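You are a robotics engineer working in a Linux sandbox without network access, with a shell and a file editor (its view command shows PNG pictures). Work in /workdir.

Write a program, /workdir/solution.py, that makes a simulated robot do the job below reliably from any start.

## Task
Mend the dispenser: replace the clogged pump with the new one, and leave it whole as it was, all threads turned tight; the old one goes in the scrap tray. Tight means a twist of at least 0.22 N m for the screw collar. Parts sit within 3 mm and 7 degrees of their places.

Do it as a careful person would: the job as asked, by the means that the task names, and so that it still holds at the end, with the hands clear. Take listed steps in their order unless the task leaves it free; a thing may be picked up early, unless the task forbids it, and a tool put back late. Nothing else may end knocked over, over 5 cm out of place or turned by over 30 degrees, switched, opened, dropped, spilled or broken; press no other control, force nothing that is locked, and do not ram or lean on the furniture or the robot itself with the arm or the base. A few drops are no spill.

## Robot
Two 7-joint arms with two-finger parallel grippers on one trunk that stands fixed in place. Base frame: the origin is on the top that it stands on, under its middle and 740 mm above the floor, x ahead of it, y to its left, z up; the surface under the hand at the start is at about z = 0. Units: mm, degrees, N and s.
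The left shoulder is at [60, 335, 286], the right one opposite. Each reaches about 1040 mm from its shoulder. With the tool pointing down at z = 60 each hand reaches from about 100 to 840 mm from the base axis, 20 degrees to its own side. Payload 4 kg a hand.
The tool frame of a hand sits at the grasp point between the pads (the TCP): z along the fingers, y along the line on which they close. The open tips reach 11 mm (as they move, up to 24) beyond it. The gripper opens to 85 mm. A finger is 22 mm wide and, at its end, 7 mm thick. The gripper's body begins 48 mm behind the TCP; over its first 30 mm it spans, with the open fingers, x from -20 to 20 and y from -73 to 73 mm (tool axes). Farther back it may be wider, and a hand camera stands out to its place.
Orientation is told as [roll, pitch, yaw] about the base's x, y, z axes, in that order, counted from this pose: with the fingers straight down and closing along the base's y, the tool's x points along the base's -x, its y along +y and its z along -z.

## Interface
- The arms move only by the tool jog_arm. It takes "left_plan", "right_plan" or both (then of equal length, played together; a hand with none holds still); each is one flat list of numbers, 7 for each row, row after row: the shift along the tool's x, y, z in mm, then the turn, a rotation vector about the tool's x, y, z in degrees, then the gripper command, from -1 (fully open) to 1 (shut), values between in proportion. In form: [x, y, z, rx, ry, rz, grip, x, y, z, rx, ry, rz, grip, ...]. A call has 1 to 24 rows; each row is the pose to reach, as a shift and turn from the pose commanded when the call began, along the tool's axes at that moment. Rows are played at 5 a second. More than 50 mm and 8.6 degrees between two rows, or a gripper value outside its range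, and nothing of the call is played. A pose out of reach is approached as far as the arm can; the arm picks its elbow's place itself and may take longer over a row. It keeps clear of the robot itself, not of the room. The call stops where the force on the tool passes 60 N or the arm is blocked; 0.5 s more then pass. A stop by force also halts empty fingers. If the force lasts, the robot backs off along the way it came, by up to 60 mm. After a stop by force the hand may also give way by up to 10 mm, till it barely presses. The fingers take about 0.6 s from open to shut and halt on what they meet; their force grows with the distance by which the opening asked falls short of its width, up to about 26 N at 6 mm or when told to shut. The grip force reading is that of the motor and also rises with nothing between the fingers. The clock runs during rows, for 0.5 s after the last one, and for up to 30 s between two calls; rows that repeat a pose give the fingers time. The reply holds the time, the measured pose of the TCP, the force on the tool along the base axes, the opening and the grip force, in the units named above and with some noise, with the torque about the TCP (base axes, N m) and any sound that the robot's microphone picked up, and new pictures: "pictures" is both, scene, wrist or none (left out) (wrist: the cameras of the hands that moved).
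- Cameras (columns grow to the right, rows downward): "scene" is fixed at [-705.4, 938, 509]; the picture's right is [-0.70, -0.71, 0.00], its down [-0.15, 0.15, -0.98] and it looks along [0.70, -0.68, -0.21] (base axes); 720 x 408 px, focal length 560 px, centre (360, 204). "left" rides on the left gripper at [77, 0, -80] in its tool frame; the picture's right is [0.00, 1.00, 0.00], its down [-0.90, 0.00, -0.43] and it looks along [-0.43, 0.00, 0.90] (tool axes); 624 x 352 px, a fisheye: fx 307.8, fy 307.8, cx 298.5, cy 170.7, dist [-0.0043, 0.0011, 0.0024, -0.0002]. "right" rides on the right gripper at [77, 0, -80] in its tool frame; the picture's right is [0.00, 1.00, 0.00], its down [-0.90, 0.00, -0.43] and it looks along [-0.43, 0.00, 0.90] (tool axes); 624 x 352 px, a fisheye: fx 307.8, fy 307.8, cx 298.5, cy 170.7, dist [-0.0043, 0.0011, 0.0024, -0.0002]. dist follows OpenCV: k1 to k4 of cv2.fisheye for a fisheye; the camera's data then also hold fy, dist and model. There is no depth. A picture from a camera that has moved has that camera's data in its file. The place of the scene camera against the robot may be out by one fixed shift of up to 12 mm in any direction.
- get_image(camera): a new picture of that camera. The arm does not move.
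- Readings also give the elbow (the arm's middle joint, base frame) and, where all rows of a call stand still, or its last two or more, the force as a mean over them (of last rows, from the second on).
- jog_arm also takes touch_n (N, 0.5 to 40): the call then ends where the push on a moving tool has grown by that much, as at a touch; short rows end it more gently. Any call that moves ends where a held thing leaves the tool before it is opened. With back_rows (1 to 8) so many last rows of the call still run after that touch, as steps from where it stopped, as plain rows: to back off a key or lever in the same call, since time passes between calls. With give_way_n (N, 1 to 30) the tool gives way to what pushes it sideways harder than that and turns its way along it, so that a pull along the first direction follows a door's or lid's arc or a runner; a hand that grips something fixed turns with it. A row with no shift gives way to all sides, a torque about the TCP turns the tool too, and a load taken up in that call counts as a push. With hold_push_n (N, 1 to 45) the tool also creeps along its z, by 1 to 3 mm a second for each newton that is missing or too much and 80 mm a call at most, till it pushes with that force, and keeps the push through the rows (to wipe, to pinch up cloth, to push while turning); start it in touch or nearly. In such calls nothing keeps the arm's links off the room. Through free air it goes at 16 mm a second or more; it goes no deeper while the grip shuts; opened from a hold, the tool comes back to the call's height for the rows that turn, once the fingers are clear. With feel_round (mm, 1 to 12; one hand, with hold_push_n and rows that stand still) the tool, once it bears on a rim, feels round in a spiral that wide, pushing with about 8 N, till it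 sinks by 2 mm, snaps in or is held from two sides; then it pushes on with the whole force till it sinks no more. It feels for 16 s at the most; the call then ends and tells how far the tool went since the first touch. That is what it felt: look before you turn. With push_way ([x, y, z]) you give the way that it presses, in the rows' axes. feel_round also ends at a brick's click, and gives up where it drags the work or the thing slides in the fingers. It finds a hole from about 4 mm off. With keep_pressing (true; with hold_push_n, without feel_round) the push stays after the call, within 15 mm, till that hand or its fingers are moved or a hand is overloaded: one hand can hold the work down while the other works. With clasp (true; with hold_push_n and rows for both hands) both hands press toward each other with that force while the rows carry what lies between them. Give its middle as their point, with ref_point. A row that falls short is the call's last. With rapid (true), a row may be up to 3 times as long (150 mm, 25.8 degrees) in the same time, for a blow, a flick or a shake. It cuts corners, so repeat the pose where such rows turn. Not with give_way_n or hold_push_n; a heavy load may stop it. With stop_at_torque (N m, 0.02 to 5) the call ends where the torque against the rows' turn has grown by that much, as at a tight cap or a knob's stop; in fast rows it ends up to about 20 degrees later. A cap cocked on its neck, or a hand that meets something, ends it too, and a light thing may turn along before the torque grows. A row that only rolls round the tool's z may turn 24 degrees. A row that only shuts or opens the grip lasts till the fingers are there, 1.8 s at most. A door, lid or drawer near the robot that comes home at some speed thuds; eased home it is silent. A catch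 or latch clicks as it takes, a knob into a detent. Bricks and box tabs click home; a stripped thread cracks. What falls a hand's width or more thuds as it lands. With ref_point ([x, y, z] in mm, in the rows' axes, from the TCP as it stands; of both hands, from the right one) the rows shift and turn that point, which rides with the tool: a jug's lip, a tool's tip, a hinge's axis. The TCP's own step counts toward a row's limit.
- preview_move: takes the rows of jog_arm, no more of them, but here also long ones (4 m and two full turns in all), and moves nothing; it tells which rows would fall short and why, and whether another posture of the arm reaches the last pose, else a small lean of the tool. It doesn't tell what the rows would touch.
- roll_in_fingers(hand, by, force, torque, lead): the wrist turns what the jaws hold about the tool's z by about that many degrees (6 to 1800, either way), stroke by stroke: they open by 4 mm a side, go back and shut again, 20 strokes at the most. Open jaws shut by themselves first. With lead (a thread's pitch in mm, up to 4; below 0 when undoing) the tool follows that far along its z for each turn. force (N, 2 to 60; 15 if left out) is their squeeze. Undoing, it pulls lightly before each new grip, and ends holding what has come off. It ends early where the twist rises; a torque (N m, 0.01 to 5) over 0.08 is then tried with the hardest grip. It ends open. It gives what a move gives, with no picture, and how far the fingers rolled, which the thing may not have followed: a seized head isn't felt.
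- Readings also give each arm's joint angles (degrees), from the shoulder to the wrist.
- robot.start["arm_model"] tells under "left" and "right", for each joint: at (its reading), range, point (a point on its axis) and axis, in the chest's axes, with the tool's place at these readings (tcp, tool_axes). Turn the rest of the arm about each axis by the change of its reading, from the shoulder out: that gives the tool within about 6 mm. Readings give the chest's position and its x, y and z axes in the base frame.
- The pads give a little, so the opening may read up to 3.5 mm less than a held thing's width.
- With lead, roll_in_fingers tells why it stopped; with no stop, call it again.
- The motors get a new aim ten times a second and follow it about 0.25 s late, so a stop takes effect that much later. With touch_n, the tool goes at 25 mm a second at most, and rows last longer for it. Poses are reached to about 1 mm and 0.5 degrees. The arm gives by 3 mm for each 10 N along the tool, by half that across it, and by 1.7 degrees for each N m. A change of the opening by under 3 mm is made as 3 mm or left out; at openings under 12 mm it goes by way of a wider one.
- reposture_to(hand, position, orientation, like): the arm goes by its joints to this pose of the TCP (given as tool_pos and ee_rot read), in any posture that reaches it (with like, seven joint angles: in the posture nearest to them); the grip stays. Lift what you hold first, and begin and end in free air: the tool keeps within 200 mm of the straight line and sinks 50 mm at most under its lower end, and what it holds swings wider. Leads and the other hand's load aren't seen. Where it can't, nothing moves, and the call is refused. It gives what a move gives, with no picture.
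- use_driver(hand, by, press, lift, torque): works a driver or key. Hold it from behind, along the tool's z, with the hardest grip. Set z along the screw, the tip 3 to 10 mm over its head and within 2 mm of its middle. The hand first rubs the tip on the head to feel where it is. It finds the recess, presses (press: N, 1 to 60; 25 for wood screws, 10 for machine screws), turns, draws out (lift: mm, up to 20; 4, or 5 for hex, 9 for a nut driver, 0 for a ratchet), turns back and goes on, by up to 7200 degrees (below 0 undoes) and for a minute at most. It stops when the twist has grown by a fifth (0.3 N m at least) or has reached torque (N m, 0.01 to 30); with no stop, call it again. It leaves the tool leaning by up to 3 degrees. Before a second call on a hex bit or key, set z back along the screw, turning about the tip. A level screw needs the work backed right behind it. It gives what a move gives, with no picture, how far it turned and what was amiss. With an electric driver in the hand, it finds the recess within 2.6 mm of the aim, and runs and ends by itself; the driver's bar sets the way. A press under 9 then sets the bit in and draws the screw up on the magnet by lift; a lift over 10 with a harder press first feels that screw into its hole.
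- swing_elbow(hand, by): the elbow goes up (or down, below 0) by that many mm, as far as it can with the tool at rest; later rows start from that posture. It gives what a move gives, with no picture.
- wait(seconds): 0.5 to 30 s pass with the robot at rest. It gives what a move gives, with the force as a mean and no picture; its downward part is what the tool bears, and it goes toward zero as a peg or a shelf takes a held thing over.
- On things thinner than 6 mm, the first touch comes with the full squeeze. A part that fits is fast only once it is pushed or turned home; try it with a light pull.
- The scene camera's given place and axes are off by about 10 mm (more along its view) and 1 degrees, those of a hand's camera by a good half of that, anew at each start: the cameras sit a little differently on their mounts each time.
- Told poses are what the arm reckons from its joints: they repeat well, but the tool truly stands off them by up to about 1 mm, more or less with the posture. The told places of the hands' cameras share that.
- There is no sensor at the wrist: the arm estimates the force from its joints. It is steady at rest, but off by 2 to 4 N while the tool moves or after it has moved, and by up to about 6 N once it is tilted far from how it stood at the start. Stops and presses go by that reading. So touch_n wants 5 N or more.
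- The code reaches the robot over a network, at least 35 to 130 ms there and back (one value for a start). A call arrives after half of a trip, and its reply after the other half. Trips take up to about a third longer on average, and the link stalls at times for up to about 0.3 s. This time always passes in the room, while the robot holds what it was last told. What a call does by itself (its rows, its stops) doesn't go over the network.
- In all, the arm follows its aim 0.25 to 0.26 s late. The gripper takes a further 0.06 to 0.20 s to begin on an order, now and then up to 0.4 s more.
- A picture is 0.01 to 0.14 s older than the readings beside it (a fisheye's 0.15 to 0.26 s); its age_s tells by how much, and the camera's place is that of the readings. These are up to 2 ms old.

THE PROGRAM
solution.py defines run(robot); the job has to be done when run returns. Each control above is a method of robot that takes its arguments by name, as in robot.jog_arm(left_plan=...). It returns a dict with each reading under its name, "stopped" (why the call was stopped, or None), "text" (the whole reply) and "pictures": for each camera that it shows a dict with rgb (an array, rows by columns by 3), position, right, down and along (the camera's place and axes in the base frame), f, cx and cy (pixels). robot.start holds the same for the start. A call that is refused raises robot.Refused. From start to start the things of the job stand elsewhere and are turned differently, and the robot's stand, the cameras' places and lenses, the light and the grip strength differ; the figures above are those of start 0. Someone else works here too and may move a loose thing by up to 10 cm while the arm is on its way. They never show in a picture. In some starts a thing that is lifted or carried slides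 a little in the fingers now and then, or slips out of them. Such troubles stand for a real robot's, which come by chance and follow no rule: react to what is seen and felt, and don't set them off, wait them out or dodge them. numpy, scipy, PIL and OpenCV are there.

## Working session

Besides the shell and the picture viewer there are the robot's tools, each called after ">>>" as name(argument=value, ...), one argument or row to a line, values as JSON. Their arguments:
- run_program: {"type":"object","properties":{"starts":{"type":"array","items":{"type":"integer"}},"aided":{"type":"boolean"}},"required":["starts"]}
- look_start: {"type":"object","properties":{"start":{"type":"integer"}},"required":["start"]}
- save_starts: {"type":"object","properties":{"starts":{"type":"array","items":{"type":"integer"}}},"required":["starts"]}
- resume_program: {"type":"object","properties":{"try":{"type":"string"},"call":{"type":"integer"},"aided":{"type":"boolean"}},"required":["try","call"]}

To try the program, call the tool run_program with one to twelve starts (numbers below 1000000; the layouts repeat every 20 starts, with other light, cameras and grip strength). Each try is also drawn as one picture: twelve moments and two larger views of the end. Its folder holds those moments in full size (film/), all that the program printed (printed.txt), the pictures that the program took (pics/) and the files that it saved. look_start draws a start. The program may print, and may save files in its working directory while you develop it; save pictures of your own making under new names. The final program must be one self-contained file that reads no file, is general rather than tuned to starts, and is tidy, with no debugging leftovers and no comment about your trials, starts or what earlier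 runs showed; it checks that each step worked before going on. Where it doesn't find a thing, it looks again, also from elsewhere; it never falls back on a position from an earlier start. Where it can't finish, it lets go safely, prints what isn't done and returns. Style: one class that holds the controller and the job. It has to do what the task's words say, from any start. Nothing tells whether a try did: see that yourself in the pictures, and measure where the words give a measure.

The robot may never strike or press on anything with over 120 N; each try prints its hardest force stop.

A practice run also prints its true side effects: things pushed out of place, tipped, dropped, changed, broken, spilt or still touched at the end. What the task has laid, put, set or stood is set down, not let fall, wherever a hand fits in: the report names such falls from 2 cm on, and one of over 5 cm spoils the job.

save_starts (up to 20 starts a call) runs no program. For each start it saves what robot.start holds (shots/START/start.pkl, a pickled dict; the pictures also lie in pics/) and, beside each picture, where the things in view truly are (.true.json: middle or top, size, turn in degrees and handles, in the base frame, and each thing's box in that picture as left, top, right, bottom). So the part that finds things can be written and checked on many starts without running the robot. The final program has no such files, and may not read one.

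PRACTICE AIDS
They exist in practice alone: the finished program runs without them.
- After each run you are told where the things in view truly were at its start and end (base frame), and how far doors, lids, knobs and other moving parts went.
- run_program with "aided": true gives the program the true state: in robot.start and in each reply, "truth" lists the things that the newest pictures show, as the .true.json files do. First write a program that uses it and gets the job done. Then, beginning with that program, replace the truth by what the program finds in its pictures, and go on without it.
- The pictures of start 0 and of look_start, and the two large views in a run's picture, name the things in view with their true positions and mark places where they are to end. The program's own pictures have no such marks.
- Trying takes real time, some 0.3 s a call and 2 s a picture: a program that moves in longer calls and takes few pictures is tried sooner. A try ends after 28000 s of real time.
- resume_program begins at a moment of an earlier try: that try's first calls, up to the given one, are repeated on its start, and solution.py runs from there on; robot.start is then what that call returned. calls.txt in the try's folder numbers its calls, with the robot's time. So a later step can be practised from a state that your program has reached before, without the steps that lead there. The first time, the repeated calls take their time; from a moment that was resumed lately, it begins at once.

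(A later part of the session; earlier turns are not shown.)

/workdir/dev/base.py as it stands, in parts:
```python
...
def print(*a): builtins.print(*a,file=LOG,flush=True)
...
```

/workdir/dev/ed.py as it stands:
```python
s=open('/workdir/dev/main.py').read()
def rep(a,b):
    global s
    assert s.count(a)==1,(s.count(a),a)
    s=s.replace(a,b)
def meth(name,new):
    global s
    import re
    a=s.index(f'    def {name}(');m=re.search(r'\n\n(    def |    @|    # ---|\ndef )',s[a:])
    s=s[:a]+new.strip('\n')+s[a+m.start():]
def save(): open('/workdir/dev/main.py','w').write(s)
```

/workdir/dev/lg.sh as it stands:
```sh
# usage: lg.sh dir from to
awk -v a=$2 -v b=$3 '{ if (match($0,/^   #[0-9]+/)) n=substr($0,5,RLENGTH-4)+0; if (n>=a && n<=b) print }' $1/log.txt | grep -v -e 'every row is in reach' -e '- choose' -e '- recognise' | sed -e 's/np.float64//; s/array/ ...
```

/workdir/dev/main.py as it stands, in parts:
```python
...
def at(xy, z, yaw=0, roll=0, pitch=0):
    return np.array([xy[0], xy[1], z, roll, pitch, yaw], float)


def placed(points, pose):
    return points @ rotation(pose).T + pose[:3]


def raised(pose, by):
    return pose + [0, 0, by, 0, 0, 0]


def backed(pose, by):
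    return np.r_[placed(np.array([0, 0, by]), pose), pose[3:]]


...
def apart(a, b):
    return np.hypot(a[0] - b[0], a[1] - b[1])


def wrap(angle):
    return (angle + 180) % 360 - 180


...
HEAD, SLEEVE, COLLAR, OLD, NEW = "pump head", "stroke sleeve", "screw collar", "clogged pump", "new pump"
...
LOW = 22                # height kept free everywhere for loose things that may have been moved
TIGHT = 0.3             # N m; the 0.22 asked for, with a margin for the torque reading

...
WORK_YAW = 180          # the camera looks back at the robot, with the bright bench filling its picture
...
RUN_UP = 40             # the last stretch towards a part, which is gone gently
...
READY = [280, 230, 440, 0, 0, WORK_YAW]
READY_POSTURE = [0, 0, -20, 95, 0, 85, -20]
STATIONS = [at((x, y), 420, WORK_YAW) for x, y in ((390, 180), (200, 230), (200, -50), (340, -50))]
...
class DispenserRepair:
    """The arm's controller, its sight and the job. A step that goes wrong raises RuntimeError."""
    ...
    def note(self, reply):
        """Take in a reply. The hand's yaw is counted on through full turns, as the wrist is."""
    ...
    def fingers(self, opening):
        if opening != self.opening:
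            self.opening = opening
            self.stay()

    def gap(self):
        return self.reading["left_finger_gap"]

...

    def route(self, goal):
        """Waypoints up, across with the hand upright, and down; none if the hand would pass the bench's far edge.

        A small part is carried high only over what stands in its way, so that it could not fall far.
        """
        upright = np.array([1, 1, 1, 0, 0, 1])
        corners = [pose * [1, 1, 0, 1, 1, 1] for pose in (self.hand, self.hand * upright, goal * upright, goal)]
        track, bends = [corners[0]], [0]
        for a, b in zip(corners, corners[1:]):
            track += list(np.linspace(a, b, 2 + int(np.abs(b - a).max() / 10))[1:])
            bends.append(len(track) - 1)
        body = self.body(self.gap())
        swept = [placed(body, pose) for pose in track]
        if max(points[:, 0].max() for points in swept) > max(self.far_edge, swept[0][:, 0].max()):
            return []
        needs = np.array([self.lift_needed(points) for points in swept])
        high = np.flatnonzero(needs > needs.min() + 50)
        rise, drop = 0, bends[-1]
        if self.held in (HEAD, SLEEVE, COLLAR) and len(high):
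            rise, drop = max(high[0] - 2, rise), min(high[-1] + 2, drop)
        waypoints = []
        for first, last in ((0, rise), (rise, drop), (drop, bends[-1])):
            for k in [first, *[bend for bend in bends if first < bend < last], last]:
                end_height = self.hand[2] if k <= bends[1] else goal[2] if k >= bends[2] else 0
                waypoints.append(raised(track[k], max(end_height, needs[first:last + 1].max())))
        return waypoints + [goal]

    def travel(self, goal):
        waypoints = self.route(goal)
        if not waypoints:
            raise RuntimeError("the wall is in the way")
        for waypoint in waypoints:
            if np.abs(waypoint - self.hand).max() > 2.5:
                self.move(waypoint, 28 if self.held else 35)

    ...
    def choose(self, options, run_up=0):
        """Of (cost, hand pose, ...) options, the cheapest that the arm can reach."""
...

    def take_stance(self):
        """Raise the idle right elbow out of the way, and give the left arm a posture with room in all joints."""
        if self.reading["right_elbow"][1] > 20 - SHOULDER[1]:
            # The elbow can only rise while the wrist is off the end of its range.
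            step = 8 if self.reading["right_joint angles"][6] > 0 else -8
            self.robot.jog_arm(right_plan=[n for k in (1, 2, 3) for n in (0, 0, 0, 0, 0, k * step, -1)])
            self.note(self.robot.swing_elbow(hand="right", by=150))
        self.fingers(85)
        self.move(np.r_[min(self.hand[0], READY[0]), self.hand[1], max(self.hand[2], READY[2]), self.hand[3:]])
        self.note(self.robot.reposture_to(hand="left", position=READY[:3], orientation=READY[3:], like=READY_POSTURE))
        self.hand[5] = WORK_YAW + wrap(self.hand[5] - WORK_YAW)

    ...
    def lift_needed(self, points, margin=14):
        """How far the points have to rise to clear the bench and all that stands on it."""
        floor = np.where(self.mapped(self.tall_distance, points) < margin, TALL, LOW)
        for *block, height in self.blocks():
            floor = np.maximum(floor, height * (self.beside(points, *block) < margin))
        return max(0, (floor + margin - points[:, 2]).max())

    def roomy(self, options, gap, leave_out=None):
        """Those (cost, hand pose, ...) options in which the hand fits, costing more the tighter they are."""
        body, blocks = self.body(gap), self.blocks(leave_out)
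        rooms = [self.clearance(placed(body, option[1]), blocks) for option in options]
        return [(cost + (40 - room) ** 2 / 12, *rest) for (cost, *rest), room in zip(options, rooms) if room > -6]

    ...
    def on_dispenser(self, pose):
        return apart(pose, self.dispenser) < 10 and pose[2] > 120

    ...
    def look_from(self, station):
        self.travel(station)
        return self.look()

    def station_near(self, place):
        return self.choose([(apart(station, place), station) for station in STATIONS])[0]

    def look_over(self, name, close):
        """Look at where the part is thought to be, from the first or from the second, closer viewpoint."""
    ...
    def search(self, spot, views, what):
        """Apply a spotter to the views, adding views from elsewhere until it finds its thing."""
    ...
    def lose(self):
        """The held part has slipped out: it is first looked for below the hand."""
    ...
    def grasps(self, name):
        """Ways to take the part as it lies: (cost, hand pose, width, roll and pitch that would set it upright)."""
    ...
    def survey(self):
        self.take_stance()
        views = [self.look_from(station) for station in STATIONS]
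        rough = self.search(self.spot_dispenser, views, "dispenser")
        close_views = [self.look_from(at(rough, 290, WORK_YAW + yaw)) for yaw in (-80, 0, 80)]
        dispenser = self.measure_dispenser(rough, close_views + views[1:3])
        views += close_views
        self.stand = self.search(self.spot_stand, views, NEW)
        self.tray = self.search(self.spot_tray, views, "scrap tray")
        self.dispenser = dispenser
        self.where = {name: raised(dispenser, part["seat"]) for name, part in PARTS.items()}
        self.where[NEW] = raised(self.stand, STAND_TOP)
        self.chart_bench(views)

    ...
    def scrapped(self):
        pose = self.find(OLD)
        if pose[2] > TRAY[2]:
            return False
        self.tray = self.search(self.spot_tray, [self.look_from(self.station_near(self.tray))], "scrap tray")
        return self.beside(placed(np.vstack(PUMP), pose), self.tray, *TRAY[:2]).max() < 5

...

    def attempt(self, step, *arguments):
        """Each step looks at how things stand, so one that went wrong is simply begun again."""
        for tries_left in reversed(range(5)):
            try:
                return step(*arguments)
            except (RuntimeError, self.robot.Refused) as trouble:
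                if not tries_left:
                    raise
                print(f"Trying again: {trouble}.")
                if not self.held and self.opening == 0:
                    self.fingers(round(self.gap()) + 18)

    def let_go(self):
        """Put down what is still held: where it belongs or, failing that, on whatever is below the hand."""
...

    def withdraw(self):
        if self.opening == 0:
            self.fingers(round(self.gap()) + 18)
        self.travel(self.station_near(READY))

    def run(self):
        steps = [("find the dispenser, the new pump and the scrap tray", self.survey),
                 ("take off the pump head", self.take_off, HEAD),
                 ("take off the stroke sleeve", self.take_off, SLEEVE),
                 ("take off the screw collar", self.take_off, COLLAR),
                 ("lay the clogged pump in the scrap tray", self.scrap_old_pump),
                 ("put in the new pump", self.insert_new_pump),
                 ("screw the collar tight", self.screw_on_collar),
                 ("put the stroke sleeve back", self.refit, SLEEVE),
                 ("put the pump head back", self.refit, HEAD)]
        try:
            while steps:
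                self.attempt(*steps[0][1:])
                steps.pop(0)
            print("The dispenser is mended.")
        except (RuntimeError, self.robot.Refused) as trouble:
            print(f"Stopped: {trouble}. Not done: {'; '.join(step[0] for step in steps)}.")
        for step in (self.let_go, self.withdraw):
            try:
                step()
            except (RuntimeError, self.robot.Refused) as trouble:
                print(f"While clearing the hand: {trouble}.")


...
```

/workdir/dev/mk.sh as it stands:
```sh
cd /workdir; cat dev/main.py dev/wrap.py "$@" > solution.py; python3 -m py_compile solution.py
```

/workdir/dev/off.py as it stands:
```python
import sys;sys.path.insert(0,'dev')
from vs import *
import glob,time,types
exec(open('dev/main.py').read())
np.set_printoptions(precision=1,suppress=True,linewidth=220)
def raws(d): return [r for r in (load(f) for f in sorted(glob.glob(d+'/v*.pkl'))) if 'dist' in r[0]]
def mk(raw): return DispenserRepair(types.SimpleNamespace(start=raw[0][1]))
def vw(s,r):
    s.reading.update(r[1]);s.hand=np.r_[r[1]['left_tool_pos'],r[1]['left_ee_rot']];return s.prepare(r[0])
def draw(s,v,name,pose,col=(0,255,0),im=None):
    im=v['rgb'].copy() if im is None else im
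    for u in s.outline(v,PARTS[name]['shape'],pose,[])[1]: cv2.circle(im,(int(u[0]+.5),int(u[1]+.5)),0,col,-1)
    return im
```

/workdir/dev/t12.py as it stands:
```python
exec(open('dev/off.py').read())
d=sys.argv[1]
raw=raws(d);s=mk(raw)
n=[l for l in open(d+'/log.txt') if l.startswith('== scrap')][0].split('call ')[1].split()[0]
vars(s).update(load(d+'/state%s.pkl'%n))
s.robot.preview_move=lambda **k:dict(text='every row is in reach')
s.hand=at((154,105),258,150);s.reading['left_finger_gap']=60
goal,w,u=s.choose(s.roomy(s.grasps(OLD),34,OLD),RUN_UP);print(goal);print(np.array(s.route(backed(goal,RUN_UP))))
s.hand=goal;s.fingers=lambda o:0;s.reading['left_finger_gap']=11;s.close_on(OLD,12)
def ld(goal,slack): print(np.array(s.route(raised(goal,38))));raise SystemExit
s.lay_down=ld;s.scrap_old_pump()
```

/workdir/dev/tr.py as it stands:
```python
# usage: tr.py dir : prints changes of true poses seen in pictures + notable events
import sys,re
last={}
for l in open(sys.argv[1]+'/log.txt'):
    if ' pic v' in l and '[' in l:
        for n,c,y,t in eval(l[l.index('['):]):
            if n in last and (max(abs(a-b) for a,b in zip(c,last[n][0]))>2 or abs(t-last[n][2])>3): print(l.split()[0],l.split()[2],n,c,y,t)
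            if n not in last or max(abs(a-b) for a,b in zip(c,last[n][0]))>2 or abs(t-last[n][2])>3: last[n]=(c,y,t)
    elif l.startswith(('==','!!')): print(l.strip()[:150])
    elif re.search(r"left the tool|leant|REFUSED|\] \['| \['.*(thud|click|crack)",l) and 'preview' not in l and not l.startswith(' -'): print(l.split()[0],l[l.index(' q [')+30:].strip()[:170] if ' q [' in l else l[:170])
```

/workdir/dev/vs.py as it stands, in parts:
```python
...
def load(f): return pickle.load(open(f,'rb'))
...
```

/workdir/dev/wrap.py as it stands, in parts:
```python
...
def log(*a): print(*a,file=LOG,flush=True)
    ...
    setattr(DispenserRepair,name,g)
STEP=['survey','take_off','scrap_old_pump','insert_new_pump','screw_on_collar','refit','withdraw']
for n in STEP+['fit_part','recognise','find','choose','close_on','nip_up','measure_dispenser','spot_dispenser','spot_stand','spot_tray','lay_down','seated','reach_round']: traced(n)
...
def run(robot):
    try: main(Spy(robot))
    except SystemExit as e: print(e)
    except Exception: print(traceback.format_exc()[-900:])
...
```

>>> run_program(
  starts=[20,21,22,23,24,25,26,27,28,29,30,31],
  aided=true,
)

```text
start 20: the program ran to its end; ended at 612 s after 357 calls; force stops 0; side effects: none; picture: runs/019_start20/film.png
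truly, at the start (base frame, mm): new pump middle [194.0, 305.0, 116.0], turned -90.0 degrees; stroke sleeve middle [154.0, 105.0, 173.0], turned -90.0 degrees; pump head middle [127.0, 105.0, 218.0], turned -90.0 degrees; screw collar middle [154.0, 105.0, 146.0], turned -90.0 degrees; clogged pump middle [154.0, 105.0, 123.0], turned -90.0 degrees; scrap tray top [134.0, -195.0, 4.0], turned -90.0 degrees; leaflet middle [382.0, -186.0, 133.0], turned -90.0 degrees
truly, at the end (base frame, mm): new pump middle [154.0, 106.0, 122.0], turned 107.0 degrees; stroke sleeve middle [154.0, 107.0, 173.0], turned -80.0 degrees; pump head middle [127.0, 106.0, 218.0], turned -90.0 degrees; screw collar middle [153.0, 106.0, 146.0], turned -114.0 degrees; clogged pump middle [138.0, -189.0, 18.0], turned 83.0 degrees; scrap tray top [134.0, -195.0, 4.0], turned -90.0 degrees; leaflet middle [382.0, -186.0, 133.0], turned -90.0 degrees; slow hardener can middle [153.0, 106.0, 79.0], turned -90.0 degrees
The dispenser is mended.

start 21: the program ran to its end; ended at 627 s after 384 calls; force stops 0; side effects: none; picture: runs/019_start21/film.png
truly, at the start (base frame, mm): new pump middle [194.0, 305.0, 116.0], turned -90.0 degrees; stroke sleeve middle [154.0, 105.0, 173.0], turned -90.0 degrees; pump head middle [127.0, 105.0, 218.0], turned -90.0 degrees; screw collar middle [154.0, 105.0, 146.0], turned -90.0 degrees; clogged pump middle [154.0, 105.0, 123.0], turned -90.0 degrees; scrap tray top [134.0, -195.0, 4.0], turned -90.0 degrees; leaflet middle [387.0, -141.0, 133.0], turned -89.0 degrees
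truly, at the end (base frame, mm): new pump middle [154.0, 104.0, 122.0], turned 177.0 degrees; stroke sleeve middle [154.0, 104.0, 173.0], turned -60.0 degrees; pump head middle [128.0, 104.0, 218.0], turned -91.0 degrees; screw collar middle [154.0, 105.0, 146.0], turned -13.0 degrees; clogged pump middle [140.0, -193.0, 18.0], turned 85.0 degrees; scrap tray top [134.0, -195.0, 4.0], turned -90.0 degrees; leaflet middle [387.0, -141.0, 133.0], turned -89.0 degrees; slow hardener can middle [154.0, 105.0, 79.0], turned -91.0 degrees
The dispenser is mended.

start 22: the program ran to its end; ended at 679 s after 451 calls; force stops 0; side effects: none; picture: runs/019_start22/film.png
truly, at the start (base frame, mm): new pump middle [194.0, 305.0, 116.0], turned -90.0 degrees; stroke sleeve middle [154.0, 105.0, 173.0], turned -90.0 degrees; pump head middle [127.0, 105.0, 218.0], turned -90.0 degrees; screw collar middle [154.0, 105.0, 146.0], turned -90.0 degrees; clogged pump middle [154.0, 105.0, 123.0], turned -90.0 degrees; scrap tray top [134.0, -195.0, 4.0], turned -90.0 degrees; leaflet middle [388.0, -188.0, 133.0], turned -89.0 degrees
truly, at the end (base frame, mm): new pump middle [154.0, 104.0, 122.0], turned 167.0 degrees; stroke sleeve middle [154.0, 105.0, 173.0], turned -60.0 degrees; pump head middle [127.0, 104.0, 218.0], turned -91.0 degrees; screw collar middle [154.0, 105.0, 146.0], turned -3.0 degrees; clogged pump middle [137.0, -196.0, 18.0], turned 85.0 degrees; scrap tray top [134.0, -195.0, 4.0], turned -90.0 degrees; leaflet middle [388.0, -188.0, 133.0], turned -89.0 degrees; slow hardener can middle [154.0, 105.0, 79.0], turned -90.0 degrees
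Trying again: the pump head slipped out of the fingers.
The dispenser is mended.

start 23: the program ran to its end; ended at 653 s after 410 calls; force stops 0; side effects: none; picture: runs/019_start23/film.png
truly, at the start (base frame, mm): new pump middle [194.0, 305.0, 116.0], turned -90.0 degrees; stroke sleeve middle [154.0, 105.0, 173.0], turned -90.0 degrees; pump head middle [127.0, 105.0, 218.0], turned -90.0 degrees; screw collar middle [154.0, 105.0, 146.0], turned -90.0 degrees; clogged pump middle [154.0, 105.0, 123.0], turned -90.0 degrees; scrap tray top [134.0, -195.0, 4.0], turned -90.0 degrees; leaflet middle [385.0, -182.0, 133.0], turned -89.0 degrees
truly, at the end (base frame, mm): new pump middle [154.0, 106.0, 122.0], turned -124.0 degrees; stroke sleeve middle [154.0, 106.0, 173.0], turned -42.0 degrees; pump head middle [128.0, 106.0, 218.0], turned -90.0 degrees; screw collar middle [154.0, 105.0, 146.0], turned -100.0 degrees; clogged pump middle [137.0, -200.0, 18.0], turned 86.0 degrees; scrap tray top [134.0, -195.0, 4.0], turned -90.0 degrees; leaflet middle [385.0, -182.0, 133.0], turned -89.0 degrees; slow hardener can middle [154.0, 105.0, 79.0], turned -91.0 degrees
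The dispenser is mended.

start 24: the program ran to its end; ended at 380 s after 229 calls; force stops 0; side effects: none; picture: runs/019_start24/film.png
truly, at the start (base frame, mm): new pump middle [194.0, 305.0, 116.0], turned -90.0 degrees; stroke sleeve middle [154.0, 105.0, 173.0], turned -90.0 degrees; pump head middle [127.0, 105.0, 218.0], turned -90.0 degrees; screw collar middle [154.0, 105.0, 146.0], turned -90.0 degrees; clogged pump middle [154.0, 105.0, 123.0], turned -90.0 degrees; scrap tray top [134.0, -195.0, 4.0], turned -90.0 degrees; leaflet middle [393.0, -165.0, 133.0], turned -90.0 degrees
truly, at the end (base frame, mm): new pump middle [154.0, 104.0, 123.0], turned -91.0 degrees; stroke sleeve middle [346.0, 239.0, 10.0], turned 0.0 degrees; pump head middle [304.0, 165.0, 16.0], turned -89.0 degrees; screw collar middle [405.0, 195.0, 10.0], turned 99.0 degrees; clogged pump middle [139.0, -191.0, 18.0], turned 83.0 degrees; scrap tray top [134.0, -195.0, 4.0], turned -90.0 degrees; leaflet middle [393.0, -165.0, 133.0], turned -90.0 degrees; slow hardener can middle [153.0, 105.0, 79.0], turned -90.0 degrees
Trying again: the hand has no way to get there.
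Trying again: the hand has no way to get there.
Trying again: the hand has no way to get there.
Trying again: the hand has no way to get there.
Stopped: the hand has no way to get there. Not done: screw the collar tight; put the stroke sleeve back; put the pump head back.

start 25: the program ran to its end; ended at 601 s after 355 calls; force stops 0; side effects: none; picture: runs/019_start25/film.png
truly, at the start (base frame, mm): new pump middle [194.0, 305.0, 116.0], turned -90.0 degrees; stroke sleeve middle [154.0, 105.0, 173.0], turned -90.0 degrees; pump head middle [127.0, 105.0, 218.0], turned -90.0 degrees; screw collar middle [154.0, 105.0, 146.0], turned -90.0 degrees; clogged pump middle [154.0, 105.0, 123.0], turned -90.0 degrees; scrap tray top [134.0, -195.0, 4.0], turned -90.0 degrees; leaflet middle [393.0, -165.0, 133.0], turned -90.0 degrees
truly, at the end (base frame, mm): new pump middle [154.0, 105.0, 122.0], turned 161.0 degrees; stroke sleeve middle [154.0, 105.0, 173.0], turned -60.0 degrees; pump head middle [127.0, 104.0, 218.0], turned -87.0 degrees; screw collar middle [154.0, 105.0, 146.0], turned -2.0 degrees; clogged pump middle [138.0, -198.0, 18.0], turned 87.0 degrees; scrap tray top [134.0, -195.0, 4.0], turned -90.0 degrees; leaflet middle [393.0, -165.0, 133.0], turned -90.0 degrees; slow hardener can middle [154.0, 105.0, 79.0], turned -91.0 degrees
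The dispenser is mended.

start 26: the program ran to its end; ended at 597 s after 357 calls; force stops 0; side effects: none; picture: runs/019_start26/film.png
truly, at the start (base frame, mm): new pump middle [194.0, 305.0, 116.0], turned -90.0 degrees; stroke sleeve middle [154.0, 105.0, 173.0], turned -90.0 degrees; pump head middle [127.0, 105.0, 218.0], turned -90.0 degrees; screw collar middle [154.0, 105.0, 146.0], turned -90.0 degrees; clogged pump middle [154.0, 105.0, 123.0], turned -90.0 degrees; scrap tray top [134.0, -195.0, 4.0], turned -90.0 degrees; leaflet middle [393.0, -165.0, 133.0], turned -90.0 degrees
truly, at the end (base frame, mm): new pump middle [155.0, 104.0, 122.0], turned 142.0 degrees; stroke sleeve middle [155.0, 105.0, 173.0], turned -60.0 degrees; pump head middle [128.0, 104.0, 218.0], turned -90.0 degrees; screw collar middle [154.0, 105.0, 146.0], turned 33.0 degrees; clogged pump middle [137.0, -190.0, 18.0], turned 83.0 degrees; scrap tray top [134.0, -195.0, 4.0], turned -90.0 degrees; leaflet middle [393.0, -165.0, 133.0], turned -90.0 degrees; slow hardener can middle [154.0, 105.0, 79.0], turned -90.0 degrees
The dispenser is mended.

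start 27: the program ran to its end; ended at 678 s after 434 calls; force stops 0; side effects: none; picture: runs/019_start27/film.png
truly, at the start (base frame, mm): new pump middle [194.0, 305.0, 116.0], turned -90.0 degrees; stroke sleeve middle [154.0, 105.0, 173.0], turned -90.0 degrees; pump head middle [127.0, 105.0, 218.0], turned -90.0 degrees; screw collar middle [154.0, 105.0, 146.0], turned -90.0 degrees; clogged pump middle [154.0, 105.0, 123.0], turned -90.0 degrees; scrap tray top [134.0, -195.0, 4.0], turned -90.0 degrees; leaflet middle [393.0, -165.0, 133.0], turned -90.0 degrees
truly, at the end (base frame, mm): new pump middle [154.0, 104.0, 122.0], turned 170.0 degrees; stroke sleeve middle [154.0, 104.0, 173.0], turned -60.0 degrees; pump head middle [127.0, 104.0, 218.0], turned -90.0 degrees; screw collar middle [154.0, 105.0, 146.0], turned 17.0 degrees; clogged pump middle [138.0, -193.0, 18.0], turned 85.0 degrees; scrap tray top [134.0, -195.0, 4.0], turned -90.0 degrees; leaflet middle [393.0, -165.0, 133.0], turned -90.0 degrees; slow hardener can middle [154.0, 105.0, 79.0], turned -91.0 degrees
The dispenser is mended.

start 28: the program ran to its end; ended at 645 s after 407 calls; force stops 0; side effects: none; picture: runs/019_start28/film.png
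truly, at the start (base frame, mm): new pump middle [194.0, 305.0, 116.0], turned -90.0 degrees; stroke sleeve middle [154.0, 105.0, 173.0], turned -90.0 degrees; pump head middle [127.0, 105.0, 218.0], turned -90.0 degrees; screw collar middle [154.0, 105.0, 146.0], turned -90.0 degrees; clogged pump middle [154.0, 105.0, 123.0], turned -90.0 degrees; scrap tray top [134.0, -195.0, 4.0], turned -90.0 degrees; leaflet middle [393.0, -165.0, 133.0], turned -90.0 degrees
truly, at the end (base frame, mm): new pump middle [154.0, 105.0, 122.0], turned 153.0 degrees; stroke sleeve middle [154.0, 105.0, 173.0], turned -48.0 degrees; pump head middle [128.0, 105.0, 218.0], turned -90.0 degrees; screw collar middle [154.0, 105.0, 146.0], turned -27.0 degrees; clogged pump middle [137.0, -202.0, 18.0], turned 86.0 degrees; scrap tray top [134.0, -195.0, 4.0], turned -90.0 degrees; leaflet middle [393.0, -165.0, 133.0], turned -90.0 degrees; slow hardener can middle [154.0, 105.0, 79.0], turned -91.0 degrees
Trying again: the new pump slipped out of the fingers.
The dispenser is mended.

start 29: the program ran to its end; ended at 594 s after 353 calls; force stops 0; side effects: none; picture: runs/019_start29/film.png
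truly, at the start (base frame, mm): new pump middle [194.0, 305.0, 116.0], turned -90.0 degrees; stroke sleeve middle [154.0, 105.0, 173.0], turned -90.0 degrees; pump head middle [127.0, 105.0, 218.0], turned -90.0 degrees; screw collar middle [154.0, 105.0, 146.0], turned -90.0 degrees; clogged pump middle [154.0, 105.0, 123.0], turned -90.0 degrees; scrap tray top [134.0, -195.0, 4.0], turned -90.0 degrees; leaflet middle [393.0, -165.0, 133.0], turned -90.0 degrees
truly, at the end (base frame, mm): new pump middle [154.0, 106.0, 122.0], turned -103.0 degrees; stroke sleeve middle [154.0, 106.0, 173.0], turned -90.0 degrees; pump head middle [127.0, 106.0, 218.0], turned -90.0 degrees; screw collar middle [155.0, 106.0, 146.0], turned -77.0 degrees; clogged pump middle [138.0, -196.0, 18.0], turned 86.0 degrees; scrap tray top [134.0, -195.0, 4.0], turned -90.0 degrees; leaflet middle [393.0, -165.0, 133.0], turned -90.0 degrees; slow hardener can middle [155.0, 106.0, 79.0], turned -90.0 degrees
The dispenser is mended.

start 30: the program ran to its end; ended at 618 s after 365 calls; force stops 0; side effects: none; picture: runs/019_start30/film.png
truly, at the start (base frame, mm): new pump middle [194.0, 305.0, 116.0], turned -90.0 degrees; stroke sleeve middle [154.0, 105.0, 173.0], turned -90.0 degrees; pump head middle [127.0, 105.0, 218.0], turned -90.0 degrees; screw collar middle [154.0, 105.0, 146.0], turned -90.0 degrees; clogged pump middle [154.0, 105.0, 123.0], turned -90.0 degrees; scrap tray top [134.0, -195.0, 4.0], turned -90.0 degrees; leaflet middle [393.0, -165.0, 133.0], turned -90.0 degrees
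truly, at the end (base frame, mm): new pump middle [154.0, 105.0, 122.0], turned -172.0 degrees; stroke sleeve middle [153.0, 105.0, 173.0], turned -61.0 degrees; pump head middle [127.0, 105.0, 218.0], turned -90.0 degrees; screw collar middle [154.0, 105.0, 146.0], turned -1.0 degrees; clogged pump middle [137.0, -191.0, 18.0], turned 83.0 degrees; scrap tray top [134.0, -195.0, 4.0], turned -90.0 degrees; leaflet middle [393.0, -165.0, 133.0], turned -90.0 degrees; slow hardener can middle [154.0, 105.0, 79.0], turned -91.0 degrees
The dispenser is mended.

start 31: the program ran to its end; ended at 267 s after 150 calls; force stops 0; side effects: none; picture: runs/019_start31/film.png
truly, at the start (base frame, mm): new pump middle [194.0, 305.0, 116.0], turned -90.0 degrees; stroke sleeve middle [154.0, 105.0, 173.0], turned -90.0 degrees; pump head middle [127.0, 105.0, 218.0], turned -90.0 degrees; screw collar middle [154.0, 105.0, 146.0], turned -90.0 degrees; clogged pump middle [154.0, 105.0, 123.0], turned -90.0 degrees; scrap tray top [134.0, -195.0, 4.0], turned -90.0 degrees; leaflet middle [393.0, -165.0, 133.0], turned -90.0 degrees
truly, at the end (base frame, mm): new pump middle [194.0, 305.0, 116.0], turned -90.0 degrees; stroke sleeve middle [391.0, 238.0, 10.0], turned 17.0 degrees; pump head middle [319.0, 165.0, 16.0], turned -91.0 degrees; screw collar middle [315.0, 255.0, 10.0], turned -11.0 degrees; clogged pump middle [375.0, 330.0, 14.0], turned -94.0 degrees; scrap tray top [134.0, -195.0, 4.0], turned -90.0 degrees; leaflet middle [393.0, -165.0, 133.0], turned -90.0 degrees; slow hardener can middle [153.0, 106.0, 79.0], turned -90.0 degrees
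Trying again: the hand has no way to get there.
Trying again: the hand has no way to get there.
Trying again: the hand has no way to get there.
Trying again: the hand has no way to get there.
Stopped: the hand has no way to get there. Not done: lay the clogged pump in the scrap tray; put in the new pump; screw the collar tight; put the stroke sleeve back; put the pump head back.
```

```bash
cd /workdir; for s in 24 31; do python3 dev/tr.py runs/019_start$s | head -16; done; grep -n -m2 -B6 '!! screw_on' runs/019_start24/log.txt | grep -v fit_part | cut -c1-250 | head -8;  sh dev/lg.sh runs/019_start31 113 140 200 | grep -v fit_part
```

```text
== survey [] call 0 t 0.0
== take_off ['pump head'] call 25 t 39.5
== take_off ['stroke sleeve'] call 48 t 71.4
#54 v010 pump head [304.0, 165.0, 16.0] -89.0 0
== take_off ['screw collar'] call 74 t 105.6
#80 v012 stroke sleeve [346.0, 239.0, 10.0] 0.0 0
== scrap_old_pump [] call 108 t 233.1
#113 v014 screw collar [405.0, 195.0, 10.0] 99.0 0
#142 v016 clogged pump [139.0, -191.0, 18.0] 83.0 84
== insert_new_pump [] call 151 t 299.0
#181 v021 new pump [154.0, 104.0, 123.0] -91.0 0
== screw_on_collar [] call 185 t 345.1
!! screw_on_collar the hand has no way to get there
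== screw_on_collar [] call 194 t 352.8
!! screw_on_collar the hand has no way to get there
== screw_on_collar [] call 202 t 358.4
== survey [] call 0 t 0.0
== take_off ['pump head'] call 25 t 37.6
== take_off ['stroke sleeve'] call 48 t 68.3
#54 v010 pump head [319.0, 165.0, 16.0] -91.0 0
== take_off ['screw collar'] call 74 t 102.5
#80 v012 stroke sleeve [391.0, 238.0, 10.0] 17.0 0
== scrap_old_pump [] call 107 t 221.9
#112 v014 screw collar [315.0, 255.0, 10.0] -11.0 0
!! scrap_old_pump the hand has no way to get there
== scrap_old_pump [] call 126 t 243.9
!! scrap_old_pump the hand has no way to get there
== scrap_old_pump [] call 129 t 243.9
!! scrap_old_pump the hand has no way to get there
== scrap_old_pump [] call 132 t 243.9
!! scrap_old_pump the hand has no way to get there
== scrap_old_pump [] call 135 t 243.9
266- - choose [] -> (array([403.2, 193.5,  65.4,   0. ,   0. , 180. ]),) cpu 0.0
267-   #192 351.7 jog_a  [403.4, 193.5, 65.7] [-0.1, -0.2, -180.0] F [3.1, -1.0, 1.8] Tz 0.02 gap 59.6 0.0 q [-125, -40, -127, 118, -47, 45, 28]  
268-   #194 pic v024 [('new pump', [154.0, 104.0, 123.0], -91.0, 0), ('stroke sleeve', [346.0, 239.0, 10.0], 0.0, 0), ('pump head', [304.0, 165.0, 16.0], -89.0, 0), ('screw collar', [405.0, 195.0, 10.0], 99.0, 0), ('clogged pump', [139.0, -191.0, 18.
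270- - recognise ['screw collar'] -> [404.2 193.6  -0.7  -0.4  -0.2  86.4] cpu 0.0
271- - find ['screw collar'] -> [404.2 193.6  -0.7  -0.4  -0.2  86.4] cpu 0.3
272:!! screw_on_collar the hand has no way to get there
--
281- - choose [] -> (array([403.5, 193.6,  65.5,   0. ,   0. , 180. ]),) cpu 0.0
 #114 230.3 [153.9,107.6,259.2] [0.1,-0.3,150.0] F [-1.0,-2.9,-0.2] Tz -0.08 gap 64.0 0.0 q [-4,-10,-59,119,-10,66,-20] 
 #116 pic v015
 - find ['clogged pump'] -> [153.3 106.6 148.7 0. -0. 185. ] cpu 1.9
 #118 233.8 [154.1,107.4,259.3] [0.2,-0.3,150.2] F [-1.0,-2.6,0.2] Tz -0.08 gap 34.0 0.0 q [-4,-10,-59,119,-10,66,-20] 
 #119 236.2 [200.2,133.2,257.8] [0.0,0.1,-149.8] F [-2.3,-0.4,0.5] Tz 0.05 gap 34.0 0.0 q [-27,-14,-64,120,-14,67,-61] 
 #120 239.4 [200.5,133.4,257.8] [1.6,-85.1,-151.5] F [-1.2,-3.5,1.9] Tz -0.17 gap 34.0 0.0 q [-27,60,-51,112,-21,81,-46] 
 #121 240.3 [200.2,133.7,199.1] [1.1,-85.2,-151.1] F [-0.5,-3.7,2.6] Tz -0.44 gap 34.0 0.1 q [-25,67,-47,112,-16,76,-43] 
 #122 242.7 {'touch_n': 7} [165.5,114.0,195.7] [1.3,-85.0,-151.3] F [2.1,-4.0,0.3] Tz -0.49 gap 34.0 0.1 q [-22,68,-47,118,-18,69,-41] 
 - reach_round ['clogged pump',([165.7,113.7,195.9,0. ,-85. ,210. ])] -> True
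 #123 243.9 [165.3,114.3,195.8] [1.0,-85.0,-151.0] F [1.9,-3.8,0.2] Tz -0.45 gap 11.5 35.2 q [-22,68,-47,118,-18,69,-41] 
 - close_on ['clogged pump',12] -> True hold [-45.7 0. -18.3 -78.3 64.5 -79.3]
 #124 preview left hand would fall short: row 7 (row 7: the arm would meet the other arm; short by 14.0 mm and 12.0 degrees; another posture of the arm reaches the last pose)
 #125 preview left hand would fall short: row 6,7,8 (row 6: the arm would meet the robot's body; short by 80.0 mm and 44.0 degrees; another posture of the arm reaches the last pose)
 #126 preview left hand would fall short: row 4,5 (row 4: the arm would meet the other arm; short by 56.0 mm and 6.0 degrees; another posture of the arm reaches the last pose)
!! scrap_old_pump the hand has no way to get there
== scrap_old_pump [] call 126 t 243.9
 #127 preview left hand would fall short: row 7 (row 7: the arm would meet the other arm; short by 14.0 mm and 12.0 degrees; another posture of the arm reaches the last pose)
 #128 preview left hand would fall short: row 6,7,8 (row 6: the arm would meet the robot's body; short by 80.0 mm and 44.0 degrees; another posture of the arm reaches the last pose)
 #129 preview left hand would fall short: row 4,5 (row 4: the arm would meet the other arm; short by 56.0 mm and 6.0 degrees; another posture of the arm reaches the last pose)
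!! scrap_old_pump the hand has no way to get there
== scrap_old_pump [] call 129 t 243.9
 #130 preview left hand would fall short: row 7 (row 7: the arm would meet the other arm; short by 14.0 mm and 12.0 degrees; another posture of the arm reaches the last pose)
 #131 preview left hand would fall short: row 6,7,8 (row 6: the arm would meet the robot's body; short by 80.0 mm and 44.0 degrees; another posture of the arm reaches the last pose)
 #132 preview left hand would fall short: row 4,5 (row 4: the arm would meet the other arm; short by 56.0 mm and 6.0 degrees; another posture of the arm reaches the last pose)
!! scrap_old_pump the hand has no way to get there
== scrap_old_pump [] call 132 t 243.9
 #133 preview left hand would fall short: row 7 (row 7: the arm would meet the other arm; short by 14.0 mm and 12.0 degrees; another posture of the arm reaches the last pose)
 #134 preview left hand would fall short: row 6,7,8 (row 6: the arm would meet the robot's body; short by 80.0 mm and 44.0 degrees; another posture of the arm reaches the last pose)
 #135 preview left hand would fall short: row 4,5 (row 4: the arm would meet the other arm; short by 56.0 mm and 6.0 degrees; another posture of the arm reaches the last pose)
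!! scrap_old_pump the hand has no way to get there
== scrap_old_pump [] call 135 t 243.9
 #136 preview left hand would fall short: row 7 (row 7: the arm would meet the other arm; short by 14.0 mm and 12.0 degrees; another posture of the arm reaches the last pose)
 #137 preview left hand would fall short: row 6,7,8 (row 6: the arm would meet the robot's body; short by 80.0 mm and 44.0 degrees; another posture of the arm reaches the last pose)
 #138 preview left hand would fall short: row 4,5 (row 4: the arm would meet the other arm; short by 56.0 mm and 6.0 degrees; another posture of the arm reaches the last pose)
!! scrap_old_pump the hand has no way to get there
 #140 247.8 [165.7,114.2,336.7] [1.2,-85.0,-151.2] F [-1.5,-3.9,-0.4] Tz -0.18 gap 11.5 34.4 q [-29,50,-60,117,-30,82,-50] 
```

```bash
cd /workdir && python3 - <<'EOF'
import pickle,glob,numpy as np
for d in sorted(glob.glob('runs/019_*')+glob.glob('runs/018_*')):
    r=pickle.load(open(d+'/v001.pkl','rb'))[1]
    print(d[-7:],np.int32(r['right_tool_pos']),np.int32(r['right_ee_rot'])[2],np.int32(r['right_elbow']),np.int32(r['right_joint angles']))
print()
S=set()
for f in sorted(glob.glob('shots/*/start.pkl')):
    r=pickle.load(open(f,'rb'));S.add(str([np.int32(np.round(np.array(r[k])/5)*5).tolist() for k in('right_tool_pos','right_elbow','right_joint angles')]))
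print(*S,sep='\n')
EOF
grep -h 'preview' runs/019_*/log.txt | grep -v 'every row' | cut -d'(' -f2 | cut -d: -f2 | cut -d';' -f1 | sort | uniq -c; grep -c 'preview left' runs/019_*/log.txt | tr '\n' ' '
```

```text
_start0 [ 373 -335  390] 24 [  67 -264  701] [-106   -8  -92   89   -8   89 -141]
start12 [ 373 -335  390] 0 [  61 -379  703] [ 80  -7  74  92   7  89 173]
start13 [ 373 -335  390] 24 [  64 -277  703] [-108   -6  -96   89   -6   89 -144]
start19 [ 373 -335  389] 23 [  68 -264  702] [-107   -8  -92   89   -8   89 -141]
_start2 [ 373 -335  394] 24 [  68 -262  701] [-106   -8  -91   89   -8   90 -141]
_start3 [ 373 -334  390] 23 [  67 -263  701] [  95    8  109   93   -7   89 -141]
_start4 [ 373 -335  391] 0 [  61 -371  705] [ 78  -6  72  92   6  89 174]
_start9 [ 373 -335  390] 24 [  63 -288  705] [-112   -4 -102   89   -4   89 -146]
start20 [ 373 -334  390] 24 [  60 -305  705] [-128   -1 -121   90   -1   88 -149]
start21 [ 373 -335  390] 23 [  60 -297  706] [-117   -3 -109   90   -3   88 -147]
start22 [ 373 -335  418] 24 [  64 -288  705] [-113   -4 -103   84   -4   94 -145]
start23 [ 373 -335  390] 24 [  67 -263  701] [-105   -8  -91   89   -8   89 -141]
start24 [ 374 -335  390] 23 [  65 -279  703] [-110   -5  -98   89   -5   89 -144]
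start25 [ 373 -335  390] 0 [  61 -370  705] [ 77  -6  72  92   5  88 174]
start26 [ 373 -335  389] 24 [  64 -276  702] [-108   -6  -96   89   -6   89 -143]
start27 [ 373 -334  390] 24 [  61 -298  705] [-117   -3 -109   90   -3   89 -147]
start28 [ 373 -335  390] 23 [  62 -291  705] [-113   -4 -104   89   -4   89 -146]
start29 [ 373 -335  390] 0 [  63 -381  704] [-74   7 -81  89   7  89 172]
start30 [ 373 -335  390] 23 [  61 -295  705] [-115   -3 -107   89   -3   89 -147]
start31 [ 373 -334  390] 23 [  73 -242  697] [-105  -11  -87   89  -11   90 -137]

[[375, -335, 390], [75, -230, 695], [-105, -15, -85, 90, -15, 90, -160]]
[[375, -335, 395], [75, -245, 700], [-105, -10, -90, 90, -10, 90, -160]]
[[375, -335, 390], [80, -220, 690], [-105, -15, -85, 90, -15, 90, -155]]
[[375, -335, 390], [85, -215, 690], [-105, -15, -85, 90, -15, 90, -155]]
[[375, -335, 390], [85, -205, 685], [-105, -15, -80, 90, -15, 95, -155]]
[[375, -335, 390], [60, -380, 705], [80, -5, 75, 95, 5, 90, 175]]
[[375, -335, 390], [60, -365, 705], [75, -5, 70, 95, 5, 90, 175]]
[[375, -335, 390], [205, -90, 600], [-125, -40, -60, 90, -35, 110, -125]]
[[375, -335, 390], [70, -245, 700], [90, 10, 110, 95, -10, 90, -160]]
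[[375, -335, 390], [60, -370, 705], [80, -5, 75, 95, 5, 90, 175]]
[[375, -335, 390], [70, -415, 700], [90, -10, 75, 95, 10, 90, 165]]
[[375, -335, 390], [60, -375, 705], [80, -5, 75, 95, 5, 90, 175]]
[[375, -335, 390], [75, -240, 695], [-105, -10, -85, 90, -10, 90, -160]]
[[375, -335, 390], [80, -225, 695], [-105, -15, -85, 90, -15, 90, -160]]
[[375, -335, 390], [80, -230, 695], [-105, -15, -85, 90, -15, 90, -160]]
[[375, -335, 390], [60, -370, 705], [80, -5, 70, 95, 5, 90, 175]]
     10  the arm would meet the other arm
      5  the arm would meet the robot's body
runs/019_start20/log.txt:0 runs/019_start21/log.txt:0 runs/019_start22/log.txt:0 runs/019_start23/log.txt:0 runs/019_start24/log.txt:0 runs/019_start25/log.txt:0 runs/019_start26/log.txt:0 runs/019_start27/log.txt:0 runs/019_start28/log.txt:0 runs/019_start29/log.txt:0 runs/019_start30/log.txt:0 runs/019_start31/log.txt:15 
```

```bash
cd /workdir && for s in 22 28; do grep -B4 -A0 'slipped out' runs/019_start$s/log.txt | grep -v -e fit_part -e preview -e choose | cut -c1-250; python3 dev/tr.py runs/019_start$s | grep -A3 '!!'; done; grep -h -e 'nip_up' runs/019_*/log.txt | sed 's/.*-> //; s/ cpu.*//' | cut -c1-5 | tr '\n' ' '; echo; for s in 20 21 22 23 25 26 27 28 29 30; do grep -m1 -B1 'close_on' runs/019_start$s/log.txt | head -1 | sed 's/.*gap//; s/q .*//'; done | tr '\n' ' '; echo; grep -e 'find ..pump head' -e 'measure_disp' runs/019_start25/log.txt | cut -c1-170
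```

```text
 - close_on ['pump head', 32] -> True hold [  0.8   0.  -34.3   0.5   0.6  -0.2] cpu 0.0
   #402 623.2 jog_a  [345.9, 163.8, 71.1] [0.0, 0.1, -179.0] F [0.2, 1.8, -1.4] Tz -0.06 gap 31.5 27.8 q [-13, 47, -66, 125, 60, 50, -92]  
   #403 624.3 jog_a  [297.9, 148.9, 70.6] [0.0, 0.1, -179.0] F [0.9, -0.6, 1.1] Tz -0.17 gap 30.8 0.0 q [-7, 44, -66, 130, 61, 47, -102]  
   #404 625.0 jog_a  [297.9, 149.1, 83.0] [0.1, 0.1, -179.0] F [-0.4, 0.5, -0.1] Tz -0.25 gap 0.0 22.5 q [-9, 43, -68, 130, 58, 48, -100] row 1 (left hand): the held thing left the tool; the commanded pose is now the  
!! refit the pump head slipped out of the fingers
!! refit the pump head slipped out of the fingers
== refit ['pump head'] call 405 t 626.1
#411 v042 pump head [273.0, 154.0, 16.0] -99.0 0
#445 v047 pump head [127.0, 104.0, 218.0] -91.0 1
   #168 319.5 jog_a  [153.3, 105.6, 352.1] [0.1, 0.1, -179.9] F [1.3, 2.5, -3.1] Tz -0.02 gap 12.0 21.1 q [-63, 11, -137, 105, 8, 82, -75]  
   #169 320.3 jog_a  [153.3, 105.6, 352.1] [0.2, 0.1, -179.9] F [1.4, 2.6, -3.0] Tz 0.0 gap 12.0 21.0 q [-63, 11, -137, 105, 8, 82, -75]  
   #170 321.1 jog_a  [153.4, 105.1, 352.1] [-0.3, -0.1, 179.5] F [-0.2, 0.9, -1.5] Tz 0.02 gap 12.0 21.2 q [-63, 11, -136, 105, 7, 83, -74]  
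   #171 324.7 jog_a {'touch_n': 6} [153.8, 104.9, 297.2] [0.1, 0.1, -180.0] F [-0.5, 0.9, -1.4] Tz 0.04 gap 0.0 16.7 q [-62, 9, -133, 114, 7, 72, -73] row 14 (left hand): the held thing left the tool; the commanded pose is now the 
!! insert_new_pump the new pump slipped out of the fingers
!! insert_new_pump the new pump slipped out of the fingers
== insert_new_pump [] call 172 t 325.9
#177 v021 new pump [154.0, 105.0, 123.0] -105.0 0
== screw_on_collar [] call 181 t 335.2
0.53 0.069 0.58 0.03 0.019 0.049 0.59 -0.06 0.38 0.57 0.49 -0.03 0.07 0.009 0.090 0.210 0.61 0.05 0.04 0.28 0.420 0.49 0.5 
 31.6 41.9   31.6 43.7   31.5 27.8   31.4 30.7   31.6 44.9   31.6 44.8   31.6 25.5   31.6 20.8   31.6 36.6   31.5 42.5  
 - measure_dispenser [array([150., 100.,   0.,   0.,   0., 182.])] -> [152.6 105.7   0.    0.    0.  179.7] mount [-3.4 -3.2 12.   0.3 -0.1 -0.1] cpu 0.3
 - find ['pump head'] -> [152.1 105.3 203.3   0.    1.5 179.5] cpu 0.3
 - find ['pump head'] -> [348.3 163.1   1.8   0.3   0.7 179.8] cpu 0.2
 - find ['pump head'] -> [152.3 105.2 203.7   0.3   1.3 182.1] cpu 0.2
```

```bash
cd /workdir && cat > /tmp/e.py <<'EOF'
exec(open('/workdir/dev/ed.py').read())
meth('route','''
    def route(self, goal):
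        """Waypoints up, across with the hand upright, and down; none if the goal juts over the bench's far edge.

        The hand turns only where it clears that edge. A small part is carried high only over what
        stands in its way, so that it could not fall far.
        """
        body = self.body(self.gap())
        if placed(body, goal)[:, 0].max() > self.far_edge:
            return []
        ends = np.array([self.hand, goal]) * [1, 1, 0, 1, 1, 1]
        upright = ends * [1, 1, 1, 0, 0, 1]
        inward = upright.copy()
        inward[:, 0] = np.minimum(ends[:, 0], self.far_edge - apart(body.T, (0, 0)).max())
        for pose in upright:
            pose[0] -= max(0, placed(body, pose)[:, 0].max() - self.far_edge)
        across = list(inward) if abs(goal[5] - self.hand[5]) > 5 else []
        corners = [ends[0], upright[0], *across, upright[1], ends[1]]
        track, bends = [corners[0]], [0]
        for a, b in zip(corners, corners[1:]):
            track += list(np.linspace(a, b, 2 + int(np.abs(b - a).max() / 10))[1:])
            bends.append(len(track) - 1)
        needs = np.array([self.lift_needed(placed(body, pose)) for pose in track])
        high = np.flatnonzero(needs > needs.min() + 50)
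        rise, drop = 0, bends[-1]
        if self.held in (HEAD, SLEEVE, COLLAR) and len(high):
            rise, drop = max(high[0] - 2, rise), min(high[-1] + 2, drop)
        waypoints = []
        for first, last in ((0, rise), (rise, drop), (drop, bends[-1])):
            for k in [first, *[bend for bend in bends if first < bend < last], last]:
                end_height = self.hand[2] if k <= bends[1] else goal[2] if k >= bends[-2] else 0
                waypoints.append(raised(track[k], max(end_height, needs[first:last + 1].max())))
        return waypoints + [goal]
''')
meth('take_stance','''
    def park_right_arm(self):
        """Stand the idle arm's elbow over its shoulder, clear of the left hand and of what is beside the bench."""
        joints = self.reading["right_joint angles"]
        yaw = float(-30 * np.sign(joints[6]))   # keeps the wrist off the end of its range
        self.note(self.robot.reposture_to(hand="right", position=self.reading["right_tool_pos"], orientation=[0, 0, yaw],
                                          like=[joints[0], 0, joints[0], 90, 0, 90, wrap(180 + yaw)]))

    def take_stance(self):
        """Bring the hand over the bench, in a posture with room in all joints."""
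        if not self.held and self.opening == 0:
            self.fingers(round(self.gap()) + 18)
        self.travel(at((min(self.hand[0], READY[0]), max(self.hand[1], 0)), READY[2], self.hand[5]))
        self.note(self.robot.reposture_to(hand="left", position=READY[:3], orientation=READY[3:], like=READY_POSTURE))
        self.hand[5] = WORK_YAW + wrap(self.hand[5] - WORK_YAW)
''')
rep('''        self.take_stance()
        views =''','''        self.park_right_arm()
        self.take_stance()
        views =''')
meth('attempt','''
    def attempt(self, step, *arguments):
        """Each step looks at how things stand, so one that went wrong is simply begun again."""
        for tried in range(TRIES):
            try:
                if tried:
                    self.take_stance()
                return step(*arguments)
            except (RuntimeError, self.robot.Refused) as trouble:
                if tried == TRIES - 1:
                    raise
                print(f"Trying again: {trouble}.")
''')
rep('''TIGHT = 0.3 ''','''TRIES = 5               # for each step of the job
TIGHT = 0.3 ''')
rep('''    def withdraw(self):
        if self.opening == 0:
            self.fingers(round(self.gap()) + 18)
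        self.travel(self.station_near(READY))

''','')
rep('(self.let_go, self.withdraw)','(self.let_go, self.take_stance)')
rep('''    def station_near(self, place):
        return self.choose([(apart(station, place), station) for station in STATIONS])[0]

''','')
rep('''        self.tray = self.search(self.spot_tray, [self.look_from(self.station_near(self.tray))], "scrap tray")
''','''        view = self.look_from(*self.choose([(apart(station, self.tray), station) for station in STATIONS]))
        self.tray = self.search(self.spot_tray, [view], "scrap tray")
''')
save()
EOF
python3 /tmp/e.py; sed -i "s/'refit','withdraw'\]/'refit','let_go']/" dev/wrap.py
cat > dev/drop.py <<'EOF'

# ---- test only: open the fingers once or twice while carrying
def main(robot):
    rng=np.random.default_rng(int(robot.start['pictures']['left']['rgb'][::7,::7].sum()))
    plan={}
    for name,nth,length in [CASES[k] for k in rng.choice(len(CASES),NDROP,replace=False)]: plan[name,nth]=rng.uniform(.1,.95)*length
    print('drops',plan)
    st=dict(n={},d=0)
    jog,close=DispenserRepair.jog,DispenserRepair.close_on
    def close_on(self,name,w):
        st['n'][name]=1+self.on_dispenser(self.where[NEW]);st['d']=0
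        return close(self,name,w)
    def jog2(self,poses,**o):
        key=(self.held,st['n'].get(self.held))
        if key in plan:
            last=self.hand
            for k,p in enumerate(poses):
                st['d']+=np.linalg.norm(p[:3]-last[:3])+np.abs(p[3:5]-last[3:5]).max();last=p
                if st['d']>plan[key]:
                    del plan[key]
                    if jog(self,poses[:k+1],**o): return 'stop'
                    log('!! TEST DROP',self.held,self.hand)
                    self.fingers(round(self.gap())+7);self.fingers(0);self.lose()
        return jog(self,poses,**o)
    DispenserRepair.jog,DispenserRepair.close_on=jog2,close_on
    DispenserRepair(robot).run()
CASES=[(HEAD,1,400),(SLEEVE,1,420),(COLLAR,1,450),(OLD,1,650),(NEW,1,370),(COLLAR,2,430),(SLEEVE,2,420),(HEAD,2,380)]
NDROP=2
EOF
sh dev/mk.sh dev/drop.py; cat > /tmp/a.py <<'EOF'
exec(open('dev/off.py').read())
d='runs/019_start24'
raw=raws(d);s=mk(raw);vars(s).update(load(d+'/state194.pkl'));print(s.far_edge)
s.robot.preview_move=lambda **k:dict(text='every row is in reach')
s.hand=at((403.4,193.5),65.7,180);s.reading['left_finger_gap']=60
for x in (404,440,470,490):
    s.where[COLLAR][0]=x;t=time.time()
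    try: goal,w,u=s.choose(s.roomy(s.grasps(COLLAR),68,COLLAR),RUN_UP)
    except RuntimeError as e: print(x,e);continue
    R=np.array(s.route(backed(goal,RUN_UP))).round();print(x,round(time.time()-t,1),[r.tolist() for r,q in zip(np.int32(R),np.r_[[R[0]*0],R]) if (r!=q).any()])
EOF
python3 /tmp/a.py; python3 dev/t12.py runs/019_start31 | uniq
```

```text
505.0
404 0.2 [[403, 194, 66, 0, 0, 180], [402, 194, 55, 0, 0, 180], [402, 194, 55, 0, 0, 0], [404, 194, 69, 0, 0, 0]]
440 0.2 [[403, 194, 66, 0, 0, 180], [402, 194, 55, 0, 0, 180], [402, 194, 55, 0, 0, 20], [440, 194, 69, 0, 0, 20]]
470 0.1 [[403, 194, 66, 0, 0, 180], [405, 194, 58, 0, 0, 180], [428, 194, 58, 0, 50, 180], [428, 194, 57, 0, 50, 180], [428, 194, 49, 0, 50, 180]]
490 0.1 [[403, 194, 66, 0, 0, 180], [405, 194, 58, 0, 0, 180], [448, 194, 58, 0, 50, 180], [448, 194, 57, 0, 50, 180], [448, 194, 49, 0, 50, 180]]
[166.4 113.  196.2   0.  -85.  210. ]
[[154.  105.  258.    0.    0.  150. ]
 [154.  105.  258.    0.    0.  150. ]
 [154.  105.  254.1   0.    0.  150. ]
 [200.9 132.9 254.1   0.    0.  210. ]
 [200.9 132.9 254.1   0.  -85.  210. ]
 [200.9 132.9 199.7   0.  -85.  210. ]
 [200.9 132.9 199.7   0.  -85.  210. ]]
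[[ 166.4  113.   336.2    0.   -85.   210. ]
 [ 166.4  113.   336.2    0.   -85.   210. ]
 [ 166.4  113.   336.9    0.   -85.   210. ]
 [ 166.4  113.   336.9    0.     0.   210. ]
 [ 209.7 -197.5  336.9    0.     0.     0. ]
 [ 209.7 -197.5   80.7    0.     0.     0. ]
 [ 209.7 -197.5   77.2    0.     0.     0. ]]
```

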